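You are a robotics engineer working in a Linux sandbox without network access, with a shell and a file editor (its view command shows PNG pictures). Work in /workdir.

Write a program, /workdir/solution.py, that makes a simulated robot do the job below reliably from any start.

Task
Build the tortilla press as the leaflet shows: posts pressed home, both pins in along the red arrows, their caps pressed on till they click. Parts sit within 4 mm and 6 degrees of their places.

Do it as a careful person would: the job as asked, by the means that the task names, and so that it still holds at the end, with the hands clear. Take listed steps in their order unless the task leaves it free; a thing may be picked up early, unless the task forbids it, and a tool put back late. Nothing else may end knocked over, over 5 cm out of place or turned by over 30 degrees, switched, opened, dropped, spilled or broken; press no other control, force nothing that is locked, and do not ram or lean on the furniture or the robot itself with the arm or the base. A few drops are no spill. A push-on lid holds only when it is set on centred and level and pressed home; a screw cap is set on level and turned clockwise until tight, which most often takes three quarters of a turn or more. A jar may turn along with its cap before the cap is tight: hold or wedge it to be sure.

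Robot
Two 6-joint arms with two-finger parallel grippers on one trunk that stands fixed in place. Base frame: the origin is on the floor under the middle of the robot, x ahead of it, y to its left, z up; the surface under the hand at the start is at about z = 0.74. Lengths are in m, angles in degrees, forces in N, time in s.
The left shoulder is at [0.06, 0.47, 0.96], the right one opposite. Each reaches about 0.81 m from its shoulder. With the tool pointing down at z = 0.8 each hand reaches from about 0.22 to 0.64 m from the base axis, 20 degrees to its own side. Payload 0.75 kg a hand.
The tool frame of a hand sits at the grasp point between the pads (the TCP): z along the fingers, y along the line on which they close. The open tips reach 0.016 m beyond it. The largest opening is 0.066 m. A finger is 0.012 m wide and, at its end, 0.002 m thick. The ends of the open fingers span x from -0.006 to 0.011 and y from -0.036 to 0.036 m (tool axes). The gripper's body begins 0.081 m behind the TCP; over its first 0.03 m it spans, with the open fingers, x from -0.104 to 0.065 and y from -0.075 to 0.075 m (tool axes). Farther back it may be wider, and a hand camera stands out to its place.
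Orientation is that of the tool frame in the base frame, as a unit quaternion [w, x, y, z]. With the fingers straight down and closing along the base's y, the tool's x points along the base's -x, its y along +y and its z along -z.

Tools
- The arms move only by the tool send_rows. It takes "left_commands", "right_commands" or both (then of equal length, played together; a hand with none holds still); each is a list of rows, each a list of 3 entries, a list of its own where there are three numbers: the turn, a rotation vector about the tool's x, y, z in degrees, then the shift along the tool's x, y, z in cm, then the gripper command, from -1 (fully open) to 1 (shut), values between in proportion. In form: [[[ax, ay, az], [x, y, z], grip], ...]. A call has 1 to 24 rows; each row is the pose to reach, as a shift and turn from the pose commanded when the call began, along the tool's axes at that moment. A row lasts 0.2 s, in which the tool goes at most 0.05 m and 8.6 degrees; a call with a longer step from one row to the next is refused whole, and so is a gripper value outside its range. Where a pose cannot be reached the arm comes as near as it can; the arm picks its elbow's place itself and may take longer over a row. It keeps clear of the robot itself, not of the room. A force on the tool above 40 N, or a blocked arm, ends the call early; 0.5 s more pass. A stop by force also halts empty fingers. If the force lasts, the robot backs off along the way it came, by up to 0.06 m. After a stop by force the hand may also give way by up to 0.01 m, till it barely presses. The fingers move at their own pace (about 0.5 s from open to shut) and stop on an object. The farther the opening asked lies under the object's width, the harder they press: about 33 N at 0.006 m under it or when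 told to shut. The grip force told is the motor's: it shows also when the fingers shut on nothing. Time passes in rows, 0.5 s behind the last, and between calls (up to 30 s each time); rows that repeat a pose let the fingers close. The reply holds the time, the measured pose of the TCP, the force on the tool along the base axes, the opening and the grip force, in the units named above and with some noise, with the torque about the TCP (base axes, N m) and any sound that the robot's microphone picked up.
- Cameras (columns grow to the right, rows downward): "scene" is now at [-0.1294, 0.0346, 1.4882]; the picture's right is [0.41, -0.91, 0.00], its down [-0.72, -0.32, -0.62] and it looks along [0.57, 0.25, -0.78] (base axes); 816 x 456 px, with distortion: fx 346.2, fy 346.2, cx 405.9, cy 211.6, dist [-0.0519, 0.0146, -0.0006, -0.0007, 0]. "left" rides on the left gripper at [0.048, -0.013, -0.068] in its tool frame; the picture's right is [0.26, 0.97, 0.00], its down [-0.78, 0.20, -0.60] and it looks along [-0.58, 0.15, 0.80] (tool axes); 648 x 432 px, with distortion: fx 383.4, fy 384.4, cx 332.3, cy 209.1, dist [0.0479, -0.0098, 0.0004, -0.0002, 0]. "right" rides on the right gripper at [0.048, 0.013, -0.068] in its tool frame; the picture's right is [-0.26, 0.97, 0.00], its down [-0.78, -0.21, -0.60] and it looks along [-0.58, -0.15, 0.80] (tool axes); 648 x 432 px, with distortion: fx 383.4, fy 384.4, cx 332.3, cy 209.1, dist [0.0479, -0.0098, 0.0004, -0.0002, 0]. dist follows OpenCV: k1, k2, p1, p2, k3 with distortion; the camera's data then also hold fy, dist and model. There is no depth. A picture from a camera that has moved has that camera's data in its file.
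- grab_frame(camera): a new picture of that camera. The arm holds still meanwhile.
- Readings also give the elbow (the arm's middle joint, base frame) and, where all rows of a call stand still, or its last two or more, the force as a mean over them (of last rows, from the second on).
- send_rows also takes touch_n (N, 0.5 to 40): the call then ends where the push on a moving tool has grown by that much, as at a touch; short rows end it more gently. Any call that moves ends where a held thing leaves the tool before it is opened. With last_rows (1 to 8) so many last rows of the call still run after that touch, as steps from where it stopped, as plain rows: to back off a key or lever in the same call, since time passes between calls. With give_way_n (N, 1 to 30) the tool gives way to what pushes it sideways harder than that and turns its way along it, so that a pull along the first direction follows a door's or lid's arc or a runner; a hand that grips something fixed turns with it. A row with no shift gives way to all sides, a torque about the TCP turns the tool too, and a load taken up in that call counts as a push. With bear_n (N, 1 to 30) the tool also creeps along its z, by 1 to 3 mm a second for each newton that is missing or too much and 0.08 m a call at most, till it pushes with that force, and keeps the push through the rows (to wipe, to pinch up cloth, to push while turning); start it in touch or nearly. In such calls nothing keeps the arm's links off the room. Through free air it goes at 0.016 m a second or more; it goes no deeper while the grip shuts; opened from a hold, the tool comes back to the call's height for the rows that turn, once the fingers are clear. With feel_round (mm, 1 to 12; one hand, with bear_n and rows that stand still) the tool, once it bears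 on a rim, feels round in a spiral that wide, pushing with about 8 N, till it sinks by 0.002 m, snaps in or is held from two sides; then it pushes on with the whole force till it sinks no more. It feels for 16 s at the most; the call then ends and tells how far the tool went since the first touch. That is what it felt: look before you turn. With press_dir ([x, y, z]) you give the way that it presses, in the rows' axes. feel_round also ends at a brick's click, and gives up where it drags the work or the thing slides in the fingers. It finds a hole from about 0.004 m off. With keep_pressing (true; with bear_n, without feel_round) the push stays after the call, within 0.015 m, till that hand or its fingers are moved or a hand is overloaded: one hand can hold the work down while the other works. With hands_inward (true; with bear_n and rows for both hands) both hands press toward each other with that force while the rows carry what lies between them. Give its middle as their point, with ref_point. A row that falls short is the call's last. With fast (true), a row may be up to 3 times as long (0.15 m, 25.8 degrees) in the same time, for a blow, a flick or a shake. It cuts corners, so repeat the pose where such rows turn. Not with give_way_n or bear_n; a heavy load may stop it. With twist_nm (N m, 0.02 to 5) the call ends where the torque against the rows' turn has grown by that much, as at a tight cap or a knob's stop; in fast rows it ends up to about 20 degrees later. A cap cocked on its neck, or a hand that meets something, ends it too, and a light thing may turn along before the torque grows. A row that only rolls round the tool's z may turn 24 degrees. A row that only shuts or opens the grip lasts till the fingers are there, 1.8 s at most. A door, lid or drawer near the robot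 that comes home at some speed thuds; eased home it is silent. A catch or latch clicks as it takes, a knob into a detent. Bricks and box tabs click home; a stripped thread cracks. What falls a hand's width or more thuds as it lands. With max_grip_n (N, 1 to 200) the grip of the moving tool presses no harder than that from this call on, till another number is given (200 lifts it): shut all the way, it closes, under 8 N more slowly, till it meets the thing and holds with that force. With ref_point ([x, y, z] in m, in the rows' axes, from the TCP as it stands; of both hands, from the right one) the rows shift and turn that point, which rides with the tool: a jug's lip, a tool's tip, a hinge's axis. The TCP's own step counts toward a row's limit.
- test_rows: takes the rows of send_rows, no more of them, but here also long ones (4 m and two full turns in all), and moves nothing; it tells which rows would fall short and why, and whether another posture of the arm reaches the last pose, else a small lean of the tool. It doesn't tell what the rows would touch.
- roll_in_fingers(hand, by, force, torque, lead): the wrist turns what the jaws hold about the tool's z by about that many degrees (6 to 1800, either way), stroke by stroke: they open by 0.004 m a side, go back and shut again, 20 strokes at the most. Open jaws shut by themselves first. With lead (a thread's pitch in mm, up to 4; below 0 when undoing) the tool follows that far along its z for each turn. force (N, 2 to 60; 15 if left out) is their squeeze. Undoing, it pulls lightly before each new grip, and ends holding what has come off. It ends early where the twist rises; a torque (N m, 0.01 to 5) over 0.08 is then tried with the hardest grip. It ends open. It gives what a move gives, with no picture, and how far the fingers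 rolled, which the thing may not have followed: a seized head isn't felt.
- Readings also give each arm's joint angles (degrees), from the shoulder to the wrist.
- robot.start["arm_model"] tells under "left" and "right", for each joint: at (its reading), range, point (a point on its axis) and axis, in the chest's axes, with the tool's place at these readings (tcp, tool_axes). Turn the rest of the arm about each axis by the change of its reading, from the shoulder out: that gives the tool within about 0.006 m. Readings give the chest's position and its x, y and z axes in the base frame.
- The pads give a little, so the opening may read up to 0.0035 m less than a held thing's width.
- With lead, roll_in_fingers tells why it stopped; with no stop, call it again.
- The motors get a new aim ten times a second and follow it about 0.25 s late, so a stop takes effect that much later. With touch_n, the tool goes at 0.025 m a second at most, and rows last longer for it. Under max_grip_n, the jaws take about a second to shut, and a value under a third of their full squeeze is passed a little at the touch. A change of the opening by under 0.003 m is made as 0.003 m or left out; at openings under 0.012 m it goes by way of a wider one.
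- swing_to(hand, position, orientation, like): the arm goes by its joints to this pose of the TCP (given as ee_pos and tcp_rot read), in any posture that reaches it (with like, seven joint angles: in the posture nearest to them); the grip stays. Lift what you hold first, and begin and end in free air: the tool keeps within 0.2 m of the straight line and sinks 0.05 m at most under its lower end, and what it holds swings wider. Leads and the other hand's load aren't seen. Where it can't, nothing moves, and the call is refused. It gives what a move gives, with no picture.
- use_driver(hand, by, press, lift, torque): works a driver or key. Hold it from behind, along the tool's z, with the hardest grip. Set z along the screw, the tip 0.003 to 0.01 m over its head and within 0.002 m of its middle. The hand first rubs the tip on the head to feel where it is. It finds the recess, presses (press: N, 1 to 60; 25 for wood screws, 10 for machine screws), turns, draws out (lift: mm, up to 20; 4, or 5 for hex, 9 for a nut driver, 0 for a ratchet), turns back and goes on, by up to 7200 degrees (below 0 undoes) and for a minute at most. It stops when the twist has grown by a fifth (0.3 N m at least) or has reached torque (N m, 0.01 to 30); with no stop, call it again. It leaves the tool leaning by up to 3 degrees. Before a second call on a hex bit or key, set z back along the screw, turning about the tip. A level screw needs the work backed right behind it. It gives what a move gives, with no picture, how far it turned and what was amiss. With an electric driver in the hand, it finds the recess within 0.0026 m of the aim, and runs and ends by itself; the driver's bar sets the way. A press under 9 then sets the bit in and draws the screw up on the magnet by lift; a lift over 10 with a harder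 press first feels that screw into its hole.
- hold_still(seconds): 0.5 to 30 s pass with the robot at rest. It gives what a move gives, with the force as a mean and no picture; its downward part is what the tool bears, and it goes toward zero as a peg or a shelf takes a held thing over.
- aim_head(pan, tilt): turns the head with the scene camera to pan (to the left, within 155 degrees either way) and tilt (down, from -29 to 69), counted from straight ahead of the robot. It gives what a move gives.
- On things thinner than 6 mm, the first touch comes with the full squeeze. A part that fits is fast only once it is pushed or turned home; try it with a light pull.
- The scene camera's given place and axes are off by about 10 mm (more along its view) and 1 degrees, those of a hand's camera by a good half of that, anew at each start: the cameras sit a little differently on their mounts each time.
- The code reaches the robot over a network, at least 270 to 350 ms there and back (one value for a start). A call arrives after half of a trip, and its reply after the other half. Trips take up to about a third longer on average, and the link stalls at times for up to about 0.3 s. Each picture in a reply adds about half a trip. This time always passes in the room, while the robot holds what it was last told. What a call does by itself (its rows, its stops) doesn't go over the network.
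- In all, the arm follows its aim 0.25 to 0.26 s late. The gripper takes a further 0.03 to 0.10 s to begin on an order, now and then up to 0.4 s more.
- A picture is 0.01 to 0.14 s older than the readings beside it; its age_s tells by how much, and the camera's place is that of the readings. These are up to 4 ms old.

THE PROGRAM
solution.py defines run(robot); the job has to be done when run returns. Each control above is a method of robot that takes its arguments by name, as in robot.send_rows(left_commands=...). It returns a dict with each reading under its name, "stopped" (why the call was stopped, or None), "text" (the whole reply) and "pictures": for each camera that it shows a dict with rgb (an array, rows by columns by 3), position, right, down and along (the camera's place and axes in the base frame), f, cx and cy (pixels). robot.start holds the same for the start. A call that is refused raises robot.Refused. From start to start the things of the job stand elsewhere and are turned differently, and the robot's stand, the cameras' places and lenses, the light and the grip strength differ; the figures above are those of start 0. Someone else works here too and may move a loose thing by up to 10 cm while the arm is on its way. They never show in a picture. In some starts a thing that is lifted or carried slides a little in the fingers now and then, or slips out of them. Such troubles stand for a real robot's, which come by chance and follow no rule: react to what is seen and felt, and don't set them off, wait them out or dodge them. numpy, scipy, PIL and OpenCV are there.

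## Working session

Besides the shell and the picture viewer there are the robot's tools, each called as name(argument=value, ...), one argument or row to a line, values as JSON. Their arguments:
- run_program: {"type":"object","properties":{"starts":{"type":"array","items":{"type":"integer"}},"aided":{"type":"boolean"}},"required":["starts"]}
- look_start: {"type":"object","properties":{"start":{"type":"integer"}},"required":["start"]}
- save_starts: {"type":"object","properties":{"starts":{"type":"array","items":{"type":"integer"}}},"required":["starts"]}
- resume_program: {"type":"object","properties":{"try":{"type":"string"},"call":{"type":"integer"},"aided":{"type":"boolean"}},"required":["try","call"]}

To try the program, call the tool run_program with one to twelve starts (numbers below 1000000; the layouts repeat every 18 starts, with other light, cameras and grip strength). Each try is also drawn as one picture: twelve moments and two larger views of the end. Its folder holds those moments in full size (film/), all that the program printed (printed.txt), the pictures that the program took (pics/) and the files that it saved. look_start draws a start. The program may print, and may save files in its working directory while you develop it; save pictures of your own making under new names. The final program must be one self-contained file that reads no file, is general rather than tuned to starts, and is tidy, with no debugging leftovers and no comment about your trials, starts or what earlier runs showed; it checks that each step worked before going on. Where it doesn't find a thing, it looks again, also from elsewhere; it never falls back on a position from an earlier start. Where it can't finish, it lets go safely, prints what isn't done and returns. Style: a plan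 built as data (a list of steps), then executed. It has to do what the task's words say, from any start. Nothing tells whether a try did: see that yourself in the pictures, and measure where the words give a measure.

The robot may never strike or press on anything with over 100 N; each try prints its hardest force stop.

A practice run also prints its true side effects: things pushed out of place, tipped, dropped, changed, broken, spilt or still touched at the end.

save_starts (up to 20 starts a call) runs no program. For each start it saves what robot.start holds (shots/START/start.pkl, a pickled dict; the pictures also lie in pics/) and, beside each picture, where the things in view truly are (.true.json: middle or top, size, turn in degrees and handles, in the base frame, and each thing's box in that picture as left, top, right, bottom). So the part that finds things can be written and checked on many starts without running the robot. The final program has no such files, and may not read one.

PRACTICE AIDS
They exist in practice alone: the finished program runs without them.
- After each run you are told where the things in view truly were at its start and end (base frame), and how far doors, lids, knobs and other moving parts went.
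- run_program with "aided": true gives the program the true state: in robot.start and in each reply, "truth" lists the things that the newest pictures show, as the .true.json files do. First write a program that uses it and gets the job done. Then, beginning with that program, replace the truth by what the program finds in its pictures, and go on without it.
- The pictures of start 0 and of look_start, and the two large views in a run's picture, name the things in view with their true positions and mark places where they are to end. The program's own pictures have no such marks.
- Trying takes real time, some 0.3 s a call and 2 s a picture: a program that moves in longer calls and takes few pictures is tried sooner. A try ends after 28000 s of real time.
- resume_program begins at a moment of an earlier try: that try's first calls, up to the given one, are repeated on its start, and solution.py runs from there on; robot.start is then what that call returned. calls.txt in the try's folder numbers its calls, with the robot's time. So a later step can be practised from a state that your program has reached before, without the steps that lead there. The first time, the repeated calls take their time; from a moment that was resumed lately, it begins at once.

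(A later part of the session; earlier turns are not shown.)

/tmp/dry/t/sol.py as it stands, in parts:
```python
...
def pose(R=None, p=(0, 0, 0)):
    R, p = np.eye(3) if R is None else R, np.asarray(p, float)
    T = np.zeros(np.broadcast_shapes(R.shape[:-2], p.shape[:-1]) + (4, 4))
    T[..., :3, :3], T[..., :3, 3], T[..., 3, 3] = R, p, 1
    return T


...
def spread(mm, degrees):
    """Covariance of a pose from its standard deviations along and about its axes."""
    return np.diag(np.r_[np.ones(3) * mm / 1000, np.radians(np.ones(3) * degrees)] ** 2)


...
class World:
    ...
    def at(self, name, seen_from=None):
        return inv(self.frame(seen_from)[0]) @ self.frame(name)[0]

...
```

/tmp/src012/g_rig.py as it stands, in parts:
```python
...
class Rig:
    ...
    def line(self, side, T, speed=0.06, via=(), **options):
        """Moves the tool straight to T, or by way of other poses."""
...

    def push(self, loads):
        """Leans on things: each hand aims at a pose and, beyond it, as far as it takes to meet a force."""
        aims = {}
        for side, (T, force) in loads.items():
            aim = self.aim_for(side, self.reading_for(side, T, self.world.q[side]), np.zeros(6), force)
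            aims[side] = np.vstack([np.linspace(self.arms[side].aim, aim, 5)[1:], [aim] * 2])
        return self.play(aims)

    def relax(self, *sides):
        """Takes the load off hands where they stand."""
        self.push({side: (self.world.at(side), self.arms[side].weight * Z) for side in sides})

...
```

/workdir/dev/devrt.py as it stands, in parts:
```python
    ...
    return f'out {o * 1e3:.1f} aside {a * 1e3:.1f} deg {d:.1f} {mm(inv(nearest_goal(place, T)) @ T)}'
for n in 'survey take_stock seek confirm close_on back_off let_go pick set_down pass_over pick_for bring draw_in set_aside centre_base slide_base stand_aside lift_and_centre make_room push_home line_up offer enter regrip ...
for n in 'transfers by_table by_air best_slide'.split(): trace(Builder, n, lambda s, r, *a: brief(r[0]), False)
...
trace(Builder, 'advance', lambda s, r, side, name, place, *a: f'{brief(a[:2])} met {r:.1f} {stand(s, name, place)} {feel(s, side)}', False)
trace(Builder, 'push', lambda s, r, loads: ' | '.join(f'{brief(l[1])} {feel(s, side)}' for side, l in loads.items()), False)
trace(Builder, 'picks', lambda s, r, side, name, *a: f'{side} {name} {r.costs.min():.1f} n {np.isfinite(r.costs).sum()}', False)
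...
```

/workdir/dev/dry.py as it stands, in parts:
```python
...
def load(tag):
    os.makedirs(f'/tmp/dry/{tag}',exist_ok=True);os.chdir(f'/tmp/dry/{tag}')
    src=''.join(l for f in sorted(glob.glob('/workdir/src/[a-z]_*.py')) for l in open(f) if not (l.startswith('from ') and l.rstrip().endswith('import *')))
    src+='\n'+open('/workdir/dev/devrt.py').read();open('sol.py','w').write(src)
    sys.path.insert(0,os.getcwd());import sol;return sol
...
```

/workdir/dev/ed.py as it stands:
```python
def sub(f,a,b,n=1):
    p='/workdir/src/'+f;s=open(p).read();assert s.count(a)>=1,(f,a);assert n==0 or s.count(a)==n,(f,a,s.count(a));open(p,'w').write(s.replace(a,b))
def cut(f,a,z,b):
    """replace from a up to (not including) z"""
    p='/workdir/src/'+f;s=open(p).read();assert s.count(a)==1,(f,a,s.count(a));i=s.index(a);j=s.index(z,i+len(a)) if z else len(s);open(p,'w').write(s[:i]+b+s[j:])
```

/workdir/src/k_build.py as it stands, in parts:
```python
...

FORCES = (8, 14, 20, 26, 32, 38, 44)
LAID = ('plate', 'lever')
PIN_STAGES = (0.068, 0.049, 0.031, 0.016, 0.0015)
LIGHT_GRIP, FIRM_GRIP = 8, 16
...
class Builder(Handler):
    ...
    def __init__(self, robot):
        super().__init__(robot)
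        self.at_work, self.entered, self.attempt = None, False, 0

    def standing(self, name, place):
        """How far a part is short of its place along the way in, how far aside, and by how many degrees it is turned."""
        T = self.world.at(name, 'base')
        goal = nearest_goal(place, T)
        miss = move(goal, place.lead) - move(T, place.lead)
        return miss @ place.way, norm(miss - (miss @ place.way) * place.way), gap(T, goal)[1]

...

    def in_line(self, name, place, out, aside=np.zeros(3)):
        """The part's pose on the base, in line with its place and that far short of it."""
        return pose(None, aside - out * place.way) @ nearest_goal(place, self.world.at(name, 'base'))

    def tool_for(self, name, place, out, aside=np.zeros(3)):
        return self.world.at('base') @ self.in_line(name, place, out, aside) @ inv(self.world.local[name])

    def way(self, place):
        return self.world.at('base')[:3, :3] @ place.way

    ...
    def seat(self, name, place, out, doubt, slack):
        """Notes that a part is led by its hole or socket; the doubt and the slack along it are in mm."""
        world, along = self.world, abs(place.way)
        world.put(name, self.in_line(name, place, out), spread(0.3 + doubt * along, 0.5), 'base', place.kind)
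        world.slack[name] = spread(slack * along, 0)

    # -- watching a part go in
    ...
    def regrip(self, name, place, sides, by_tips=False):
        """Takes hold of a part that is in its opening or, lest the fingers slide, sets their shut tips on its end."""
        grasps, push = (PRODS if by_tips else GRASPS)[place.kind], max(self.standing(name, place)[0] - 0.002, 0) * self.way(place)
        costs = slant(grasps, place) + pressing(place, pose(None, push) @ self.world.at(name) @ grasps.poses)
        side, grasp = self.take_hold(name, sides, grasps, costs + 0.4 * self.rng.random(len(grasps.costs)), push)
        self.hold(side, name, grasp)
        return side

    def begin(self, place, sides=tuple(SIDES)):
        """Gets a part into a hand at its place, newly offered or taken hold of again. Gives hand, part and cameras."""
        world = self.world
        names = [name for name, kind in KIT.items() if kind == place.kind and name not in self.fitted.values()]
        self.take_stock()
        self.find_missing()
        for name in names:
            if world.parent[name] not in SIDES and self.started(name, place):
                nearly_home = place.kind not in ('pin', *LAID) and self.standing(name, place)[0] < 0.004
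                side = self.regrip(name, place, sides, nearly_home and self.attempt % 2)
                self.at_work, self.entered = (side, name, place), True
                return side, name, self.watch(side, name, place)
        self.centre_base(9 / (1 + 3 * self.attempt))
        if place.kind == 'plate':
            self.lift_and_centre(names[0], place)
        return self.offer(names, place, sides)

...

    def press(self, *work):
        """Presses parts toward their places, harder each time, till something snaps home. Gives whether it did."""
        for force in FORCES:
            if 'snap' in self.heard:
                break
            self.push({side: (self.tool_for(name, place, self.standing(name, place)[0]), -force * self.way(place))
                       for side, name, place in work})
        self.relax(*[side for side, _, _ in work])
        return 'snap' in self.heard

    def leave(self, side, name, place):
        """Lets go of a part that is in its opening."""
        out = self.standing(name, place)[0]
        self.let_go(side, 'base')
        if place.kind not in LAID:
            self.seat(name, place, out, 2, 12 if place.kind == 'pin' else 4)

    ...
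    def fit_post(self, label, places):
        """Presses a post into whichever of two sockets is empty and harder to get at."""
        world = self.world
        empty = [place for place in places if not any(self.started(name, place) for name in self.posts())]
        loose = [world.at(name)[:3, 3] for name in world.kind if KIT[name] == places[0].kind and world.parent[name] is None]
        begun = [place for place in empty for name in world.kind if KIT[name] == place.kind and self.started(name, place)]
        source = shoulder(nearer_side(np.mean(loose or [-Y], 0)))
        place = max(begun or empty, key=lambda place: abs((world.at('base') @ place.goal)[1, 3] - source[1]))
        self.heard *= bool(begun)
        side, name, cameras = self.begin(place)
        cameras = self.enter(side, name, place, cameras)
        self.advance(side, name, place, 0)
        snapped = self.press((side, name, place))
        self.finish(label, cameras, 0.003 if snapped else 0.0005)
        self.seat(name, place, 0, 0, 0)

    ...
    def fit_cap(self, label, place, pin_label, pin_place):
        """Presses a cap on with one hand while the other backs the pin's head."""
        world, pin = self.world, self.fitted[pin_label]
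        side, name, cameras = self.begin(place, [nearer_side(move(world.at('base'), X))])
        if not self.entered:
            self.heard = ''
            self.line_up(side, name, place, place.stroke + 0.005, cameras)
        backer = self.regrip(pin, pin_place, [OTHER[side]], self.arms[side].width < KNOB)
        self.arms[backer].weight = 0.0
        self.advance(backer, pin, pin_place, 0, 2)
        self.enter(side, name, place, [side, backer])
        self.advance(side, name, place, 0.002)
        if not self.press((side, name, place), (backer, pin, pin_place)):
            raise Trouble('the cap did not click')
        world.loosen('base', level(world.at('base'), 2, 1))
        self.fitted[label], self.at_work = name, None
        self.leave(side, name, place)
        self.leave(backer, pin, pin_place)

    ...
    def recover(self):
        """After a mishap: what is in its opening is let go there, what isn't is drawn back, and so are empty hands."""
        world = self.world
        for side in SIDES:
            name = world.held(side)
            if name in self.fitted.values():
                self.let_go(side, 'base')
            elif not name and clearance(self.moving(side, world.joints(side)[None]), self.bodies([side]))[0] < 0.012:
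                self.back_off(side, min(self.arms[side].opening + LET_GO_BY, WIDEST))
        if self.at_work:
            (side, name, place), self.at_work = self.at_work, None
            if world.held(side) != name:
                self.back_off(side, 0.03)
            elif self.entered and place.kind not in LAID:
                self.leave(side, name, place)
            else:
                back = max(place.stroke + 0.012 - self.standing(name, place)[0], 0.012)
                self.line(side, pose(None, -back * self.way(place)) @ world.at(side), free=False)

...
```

```bash
cd /workdir; cat > /tmp/e1.py <<'EOF'
import sys; sys.path.insert(0,'/workdir/dev')
from ed import *
sub('g_rig.py', '''    def push(self, loads):
        """Leans on things: each hand aims at a pose and, beyond it, as far as it takes to meet a force."""''',
'''    def push(self, loads, rows=4):
        """Leans on things: each hand aims at a pose and, beyond it, as far as it takes to meet a force."""''')
sub('g_rig.py', "np.linspace(self.arms[side].aim, aim, 5)[1:]", "np.linspace(self.arms[side].aim, aim, rows + 1)[1:]")
sub('k_build.py', "FORCES = (8, 14, 20, 26, 32, 38, 44)\n", "FORCES = (8, 14, 20, 26, 32, 38, 44)\nCAP_FORCE, RUN_UP = 32, 0.007\n")
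cut('k_build.py', "    def press(self, *work):", "    def leave(self", '''    def loads(self, work, force):
        return {side: (self.tool_for(name, place, self.standing(name, place)[0]), -force * self.way(place)) for side, name, place in work}

    def press(self, work, most=FORCES[-1]):
        """Presses parts toward their places, harder each time, till something snaps home. Gives whether it did."""
        for force in FORCES:
            if 'snap' in self.heard or force > most or self.push(self.loads(work, force))['stopped']:
                break
        self.relax(*[side for side, _, _ in work])
        return 'snap' in self.heard

    def press_briskly(self, work):
        """Presses a tight cap on in one go after a short run-up, for a stretched arm can't lean any harder."""
        (side, _, place), loads = work[0], self.loads(work, CAP_FORCE)
        self.line(side, pose(None, -RUN_UP * self.way(place)) @ self.world.at(side), free=False)
        self.push(loads, 2)
        self.relax(*loads)
        return 'snap' in self.heard

''')
sub('k_build.py', "snapped = self.press((side, name, place))", "snapped = self.press([(side, name, place)])")
sub('k_build.py', '''        if not self.press((side, name, place), (backer, pin, pin_place)):
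''', '''        work = (side, name, place), (backer, pin, pin_place)
        if not (self.press(work, CAP_FORCE) or any(self.press_briskly(work) for _ in range(3))):
''')
sub('k_build.py', '''        self.at_work, self.entered, self.attempt = None, False, 0
''', '''        self.at_work, self.entered, self.attempt, self.seats = None, False, 0, {}
''')
sub('k_build.py', '''        world.slack[name] = spread(slack * along, 0)
''', '''        world.slack[name], self.seats[name] = spread(slack * along, 0), place

    def confirm(self, side, name):
        """A part that is led by its hole is no farther in than home, whatever a picture suggests."""
        super().confirm(side, name)
        if name in self.world.slack and name in self.seats:
            beyond = min(self.standing(name, self.seats[name])[0], 0)
            self.world.local[name] = pose(None, beyond * self.seats[name].way) @ self.world.local[name]
''')
EOF
python3 /tmp/e1.py; cat dev/dry.py; cat dev/fake.py | head -80; grep -n "SOCKET_X\|SHAFT\|KNOB\|DECK\b" src/b_shapes.py | head -30
```

```text
# dry run: ideal arms, ideal sight; tests the planning on the layouts
import pickle,json,numpy as np,sys,os,glob,types,subprocess,cv2
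def load(tag):
    os.makedirs(f'/tmp/dry/{tag}',exist_ok=True);os.chdir(f'/tmp/dry/{tag}')
    src=''.join(l for f in sorted(glob.glob('/workdir/src/[a-z]_*.py')) for l in open(f) if not (l.startswith('from ') and l.rstrip().endswith('import *')))
    src+='\n'+open('/workdir/dev/devrt.py').read();open('sol.py','w').write(src)
    sys.path.insert(0,os.getcwd());import sol;return sol
class Refused(Exception): pass
def tpose(S,x):
    n=x['name'];c=np.array(x['centre']);y=x['yaw'];pose,Rz,Ry,shift=S.pose,S.Rz,S.Ry,S.shift
    if 'base' in n or 'rest' in n: return pose(None,[c[0],c[1],.74])@Rz(y)
    if 'plate' in n: return pose(None,[c[0],c[1],.74])@Rz(y)@shift(y=-.021)
    if 'lever' in n: return pose(None,[c[0],c[1],.74])@Rz(y)@shift(y=-.1275)
    if 'post' in n: return pose(None,[c[0],c[1],.75])@Rz(y)@Ry(-90)@shift(z=-(x['size'][2]/2-.02))
class Fake:
    Refused=Refused
    def __init__(s,S,n):
        s.S=S;s.start=pickle.load(open(f'/workdir/shots/{n}/start.pkl','rb'))
        s.q={h:np.delete(s.start[h+'_joint angles'],2) for h in S.SIDES};s.op={h:.066 for h in S.SIDES};s.t=0;s.block={h:0 for h in S.SIDES}
    def reply(s):
        S=s.S;r=dict(stopped=None,text='',time=round(s.t,1),pictures={})
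        for h in S.SIDES:
            T=S.tool_at(h,s.q[h]);r.update({h+'_ee_pos':T[:3,3],h+'_tcp_rot':np.roll(S.Rotation.from_matrix(T[:3,:3]).as_quat(),1),h+'_joint angles':np.insert(s.q[h],2,0),h+'_opening':round(s.op[h],4),h+'_finger_force':0,h+'_ft_force':[0,0,0],h+'_ft_torque':[0,0,0]})
        return r
    def send_rows(s,**k):
        S=s.S
        for h in S.SIDES:
            T=S.tool_at(h,s.q[h]);rows=k.get(h+'_commands',[]);assert len(rows)<=24;L=T
            for a,p,g in rows:
                P=T@S.twist(np.r_[np.array(p)/100,np.radians(a)]);d,e=S.gap(L,P);L=P;assert d<=.05 and e<=8.6,(d,e)
                c=S.joints_near(h,P,s.q[h]);assert np.isfinite(c).all()
                if ((c<S.LOWEST-1)|(c>S.HIGHEST+1)).any(): S.say('LIMIT',h,c.round())
                s.q[h]=c;o=(1-g)/2*.066
                if o>s.block[h]+.002: s.block[h]=0
                s.op[h]=max(o,s.block[h]);s.t+=.2
        s.t+=.85;return s.reply()
    def swing_to(s,hand,position,orientation,like): s.q[hand]=np.delete(like,2);s.t+=2.5;return s.reply()
    def hold_still(s,seconds): s.t+=seconds;return s.reply()
    def aim_head(s,pan,tilt): s.t+=1;return s.reply()
    def grab_frame(s,camera): s.t+=.6;s.pics+=1;return dict(pictures={},text='')
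    pics=0
def setup(S,n):
    fake=Fake(S,n%18);B=S.Builder;S.lag=lambda *a,**k:np.zeros(6)
    d=glob.glob(f'/workdir/runs/00[78]_start{n%18+18}')[0]
    def snap(self,camera):
        self.call('grab_frame',camera=camera);return types.SimpleNamespace(camera=camera+' camera',fits={})
    def spot(self,p,name,stays=False): p.fits[name]=types.SimpleNamespace(share=1,seen=100);return True
    def survey(self):
        self.park();w=self.world
        dd=json.load(open(d+'/pics/005_scene.json'));dd['rgb']=cv2.imread(d+'/pics/005_scene.png')[:,:,::-1].copy();p=S.Picture(dd);w.head=p.told;self.map_room(p)
        things={(x['name'],tuple(x['centre'])):x for x in pickle.load(open(d+'/truth.pkl','rb'))}
        for c in ('scene','left','right'):
            for x in json.load(open(f'/workdir/shots/{n%18}/pics/000_{c}.true.json'))['things']:
                same=[y for y in things.values() if y['name']==x['name']]
                if len(same)<1+('post' in x['name']) and all(np.linalg.norm(np.subtract(y['centre'],x['centre']))>.01 for y in same): things[(x['name'],tuple(x['centre']))]=x
        count={}
        for x in things.values():
            k=S.kind_of(x['name'])
            if k and k not in('pin','cap'):
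                count[k]=count.get(k,0)+1;T=tpose(S,x);w.put(k+(f' {count[k]}' if 'post' in k else ''),T,S.level(T,1,1),None,k)
        for name,(k,T) in S.ON_REST.items(): w.put(name,T,S.spread(1,1),'rest',k)
        miss=[k for k in S.KIT if k not in w.kind]
        if miss: S.print('missing',miss)
    close=B.close_on
    def close_on(self,side,name,grasp,*a,**k):
        grip=self.set_grip
        def g(sd,o,**k):
            if o==0: fake.block[sd]=grasp.widths[0]-.001
            return grip(sd,o,**k)
        self.set_grip=g
        try: return close(self,side,name,grasp,*a,**k)
        finally: del self.set_grip
    push=B.push
    def push_(self,loads): self.heard+='snap';return push(self,loads)
    B.snap,B.spot,B.survey,B.close_on,B.push=snap,spot,survey,close_on,push_
    S.keep=lambda b,i:pickle.dump((i,0,{k:v for k,v in b.__dict__.items() if k!='robot'}),open(f'dry{i:02d}.pkl','wb'))
    return fake
def reload(n,i):
    S=load(f'{n}x');fake=setup(S,n);_,_,d=pickle.load(open(f'/tmp/dry/{n}/dry{i:02d}.pkl','rb'))
    b=S.Builder.__new__(S.Builder);b.__dict__.update(d);b.robot=S.Rec(fake);fake.q=dict(b.world.q);return S,b
if __name__=='__main__':
    if len(sys.argv)>2 or sys.argv[1]=='all':
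        from concurrent.futures import ThreadPoolExecutor
        def job(n): print(subprocess.run([sys.executable,__file__,str(n)],capture_output=True,text=True,env=dict(os.environ,OMP_NUM_THREADS='1',OPENBLAS_NUM_THREADS='1')).stdout.strip(),flush=True)
        list(ThreadPoolExecutor(2).map(job,range(18) if sys.argv[1]=='all' else sys.argv[1:]))
    else:
        n=int(sys.argv[1]);S=load(n);fake=setup(S,n);S.TRIES=2;out=[];S._print=lambda *a,**k:print(*a,**k) if k else out.append(' '.join(map(str,a)))
        S.run(fake);t=open('log.txt').read();b=S.REC[0].b
        print(n,f't={fake.t:.0f} calls={S.REC[0].n} pics={fake.pics}',t.split()[-1],'base',S.mm(b.world.at('base'))[[0,1,5]].round(),*[f'{k}={t.count(v)}' for k,v in dict(slide='close_on left base',slide_r='close_on right base',down='> set_down',air='> pass_over',drag='> draw_in',blind='take_view False',limit='LIMIT').items() if t.count(v)],'|',' | '.join(o[:110] if not 'Traceback' in o and 'File' not in o else o for o in out))
def real(run,i):
    f=glob.glob(f'/workdir/runs/{run}/state{i:02d}_*.pkl')[0];n=int(run.split('start')[1])
    S=load(f'{n}r');fake=setup(S,n)
    b,_=S.restore(S.Rec(fake),dict(state=pickle.load(open(f,'rb')),start=fake.start));fake.q=dict(b.world.q)
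    for s,a in b.arms.items(): a.aim=b.world.q[s].copy();a.drift*=0;fake.op[s]=a.opening
    return S,b
# a kinematic stand-in for the robot: no pictures of its own
import pickle,json,numpy as np,sys,os
class Refused(Exception): pass
class Fake:
    Refused=Refused
    def __init__(s,S,n):
        s.S=S;s.start=pickle.load(open(f'/workdir/shots/{n}/start.pkl','rb'));t={}
        for c in ('scene','left','right'):
            for x in json.load(open(f'/workdir/shots/{n}/pics/000_{c}.true.json'))['things']: t[(x['name'],tuple(x['centre']))]=x
        s.start['truth']=list(t.values());s.q={h:np.delete(s.start[h+'_joint angles'],2) for h in S.SIDES};s.cmd=dict(s.q);s.op={h:.066 for h in S.SIDES};s.t=0
        s.mount={h:S.inv(S.tool_at(h,s.q[h]))@S.Picture(s.start['pictures'][h]).told for h in S.SIDES}
    def reply(s):
        S=s.S;r=dict(stopped=None,text='',time=round(s.t,1),pictures={})
        for h in S.SIDES:
            T=S.tool_at(h,s.q[h]);r.update({h+'_ee_pos':T[:3,3],h+'_tcp_rot':np.roll(S.Rotation.from_matrix(T[:3,:3]).as_quat(),1),h+'_joint angles':np.insert(s.q[h],2,0),h+'_opening':s.op[h],h+'_finger_force':0,h+'_ft_force':[0,0,0],h+'_ft_torque':[0,0,0]})
        return r
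    def to(s,h,c):
        S=s.S;s.cmd[h]=c;hi=c+S.lag(h,c,-np.ones(6));lo=c+S.lag(h,c,np.ones(6));s.q[h]=np.clip(s.q[h],lo,hi)
    def send_rows(s,**k):
        S=s.S
        for h in S.SIDES:
            T=S.tool_at(h,s.cmd[h]);rows=k.get(h+'_commands',[]);assert len(rows)<=24;L=T
            for a,p,g in rows:
                P=T@S.twist(np.r_[np.array(p)/100,np.radians(a)]);d,e=S.gap(L,P);L=P;assert d<=.05 and e<=8.6
                c=S.joints_near(h,P,s.cmd[h]);assert np.isfinite(c).all();s.to(h,c);s.op[h]=max((1-g)/2*.066,0.0);s.t+=.2
        s.t+=.85;return s.reply()
    def swing_to(s,hand,position,orientation,like): s.to(hand,np.delete(like,2));s.t+=2;return s.reply()
    def hold_still(s,seconds): s.t+=seconds;return s.reply()
    def aim_head(s,pan,tilt): s.t+=1;return s.reply()
    def grab_frame(s,camera):
        d=dict(s.start['pictures'][camera]);s.t+=.6
        if camera!='scene':
            T=s.S.tool_at(camera,s.q[camera])@s.mount[camera];d.update(position=T[:3,3],right=T[:3,0],down=T[:3,1],along=T[:3,2])
        return dict(pictures={camera:d},text='')
if __name__=='__main__':
    os.makedirs('/tmp/fk',exist_ok=True);os.chdir('/tmp/fk');sys.path.insert(0,'/workdir');import solution as S
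    S.Rig.spot=lambda self,p,n:True
    for n in sys.argv[1:]: S.run(Fake(S,int(n)))
122:DECK = 0.034
123:SOCKET_X, SOCKET_Y, TENON = 0.029, 0.112, 0.020
126:RIB_TOP, SHAFT, HEAD, CAP, KNOB = 0.042, 0.094, 0.014, 0.020, 0.011
130:    shape = Shape().loft([rect(0.085, 0.138, 0), rect(0.085, 0.138, DECK)], OAK, 0.003)
132:    arrow = np.array([(x, y, DECK) for x, y in half + [(-0.0452, 0)] + [(x, -y) for x, y in half[::-1]]])
134:        for x in (-SOCKET_X, SOCKET_X):
135:            shape.outline(rect(0.0105, length, DECK, y) + (x, 0, 0), Z, OPENING, OAK)
159:    return [disc(x0, KNOB - bevel0), disc(x0 + bevel0, KNOB), disc(x1 - bevel1, KNOB), disc(x1, KNOB - bevel1)]
164:    return shape.loft([disc(0, 0.0049), disc(SHAFT - 0.002, 0.0049), disc(SHAFT, 0.0029)], STEEL).done()
```

```bash
cd /workdir; cat > /tmp/e1.py <<'EOF'
import sys; sys.path.insert(0,'/workdir/dev')
from ed import *
sub('k_build.py', '''        if not (self.press(work, CAP_FORCE) or any(self.press_briskly(work) for _ in range(3))):
''', '''        if not (self.press(work, CAP_FORCE) or any(self.press_briskly(work) for _ in range(3) if self.nearly_home(name, place))):
''')
sub('k_build.py', '''    def in_line(self''', '''    def nearly_home(self, name, place):
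        return self.standing(name, place)[0] < 0.005

    def in_line(self''')
sub('k_build.py', '''                nearly_home = place.kind not in ('pin', *LAID) and self.standing(name, place)[0] < 0.004
                side = self.regrip(name, place, sides, nearly_home and self.attempt % 2)
''', '''                by_tips = place.kind not in ('pin', *LAID) and self.nearly_home(name, place) and self.attempt % 2
                side = self.regrip(name, place, sides, by_tips)
''')
sub('k_build.py', "            elif self.entered and place.kind not in LAID:", "            elif self.entered and place.kind not in LAID and self.standing(name, place)[0] < place.stroke - 0.004:")
EOF
python3 /tmp/e1.py; sed -i 's/def push_(self,loads): self.heard+=.snap.;return push(self,loads)/def push_(self,loads,*a): self.heard+="snap";return push(self,loads,*a)/' dev/dry.py; sed -i "s/lambda s, r, loads: /lambda s, r, loads, *a: /; s/push_home line_up/press_briskly line_up/" dev/devrt.py; python3 dev/dry.py 2 5; ./build.sh dev/devrt.py
```

```text
5 t=840 calls=506 pics=165 cpu=50 base [392.  27. -96.] slide=3 down=1 air=2 | #506 The press is built.
2 t=853 calls=514 pics=166 cpu=68 base [389.  28. -99.] slide=1 down=2 air=3 | #514 The press is built.
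2753 solution.py
```

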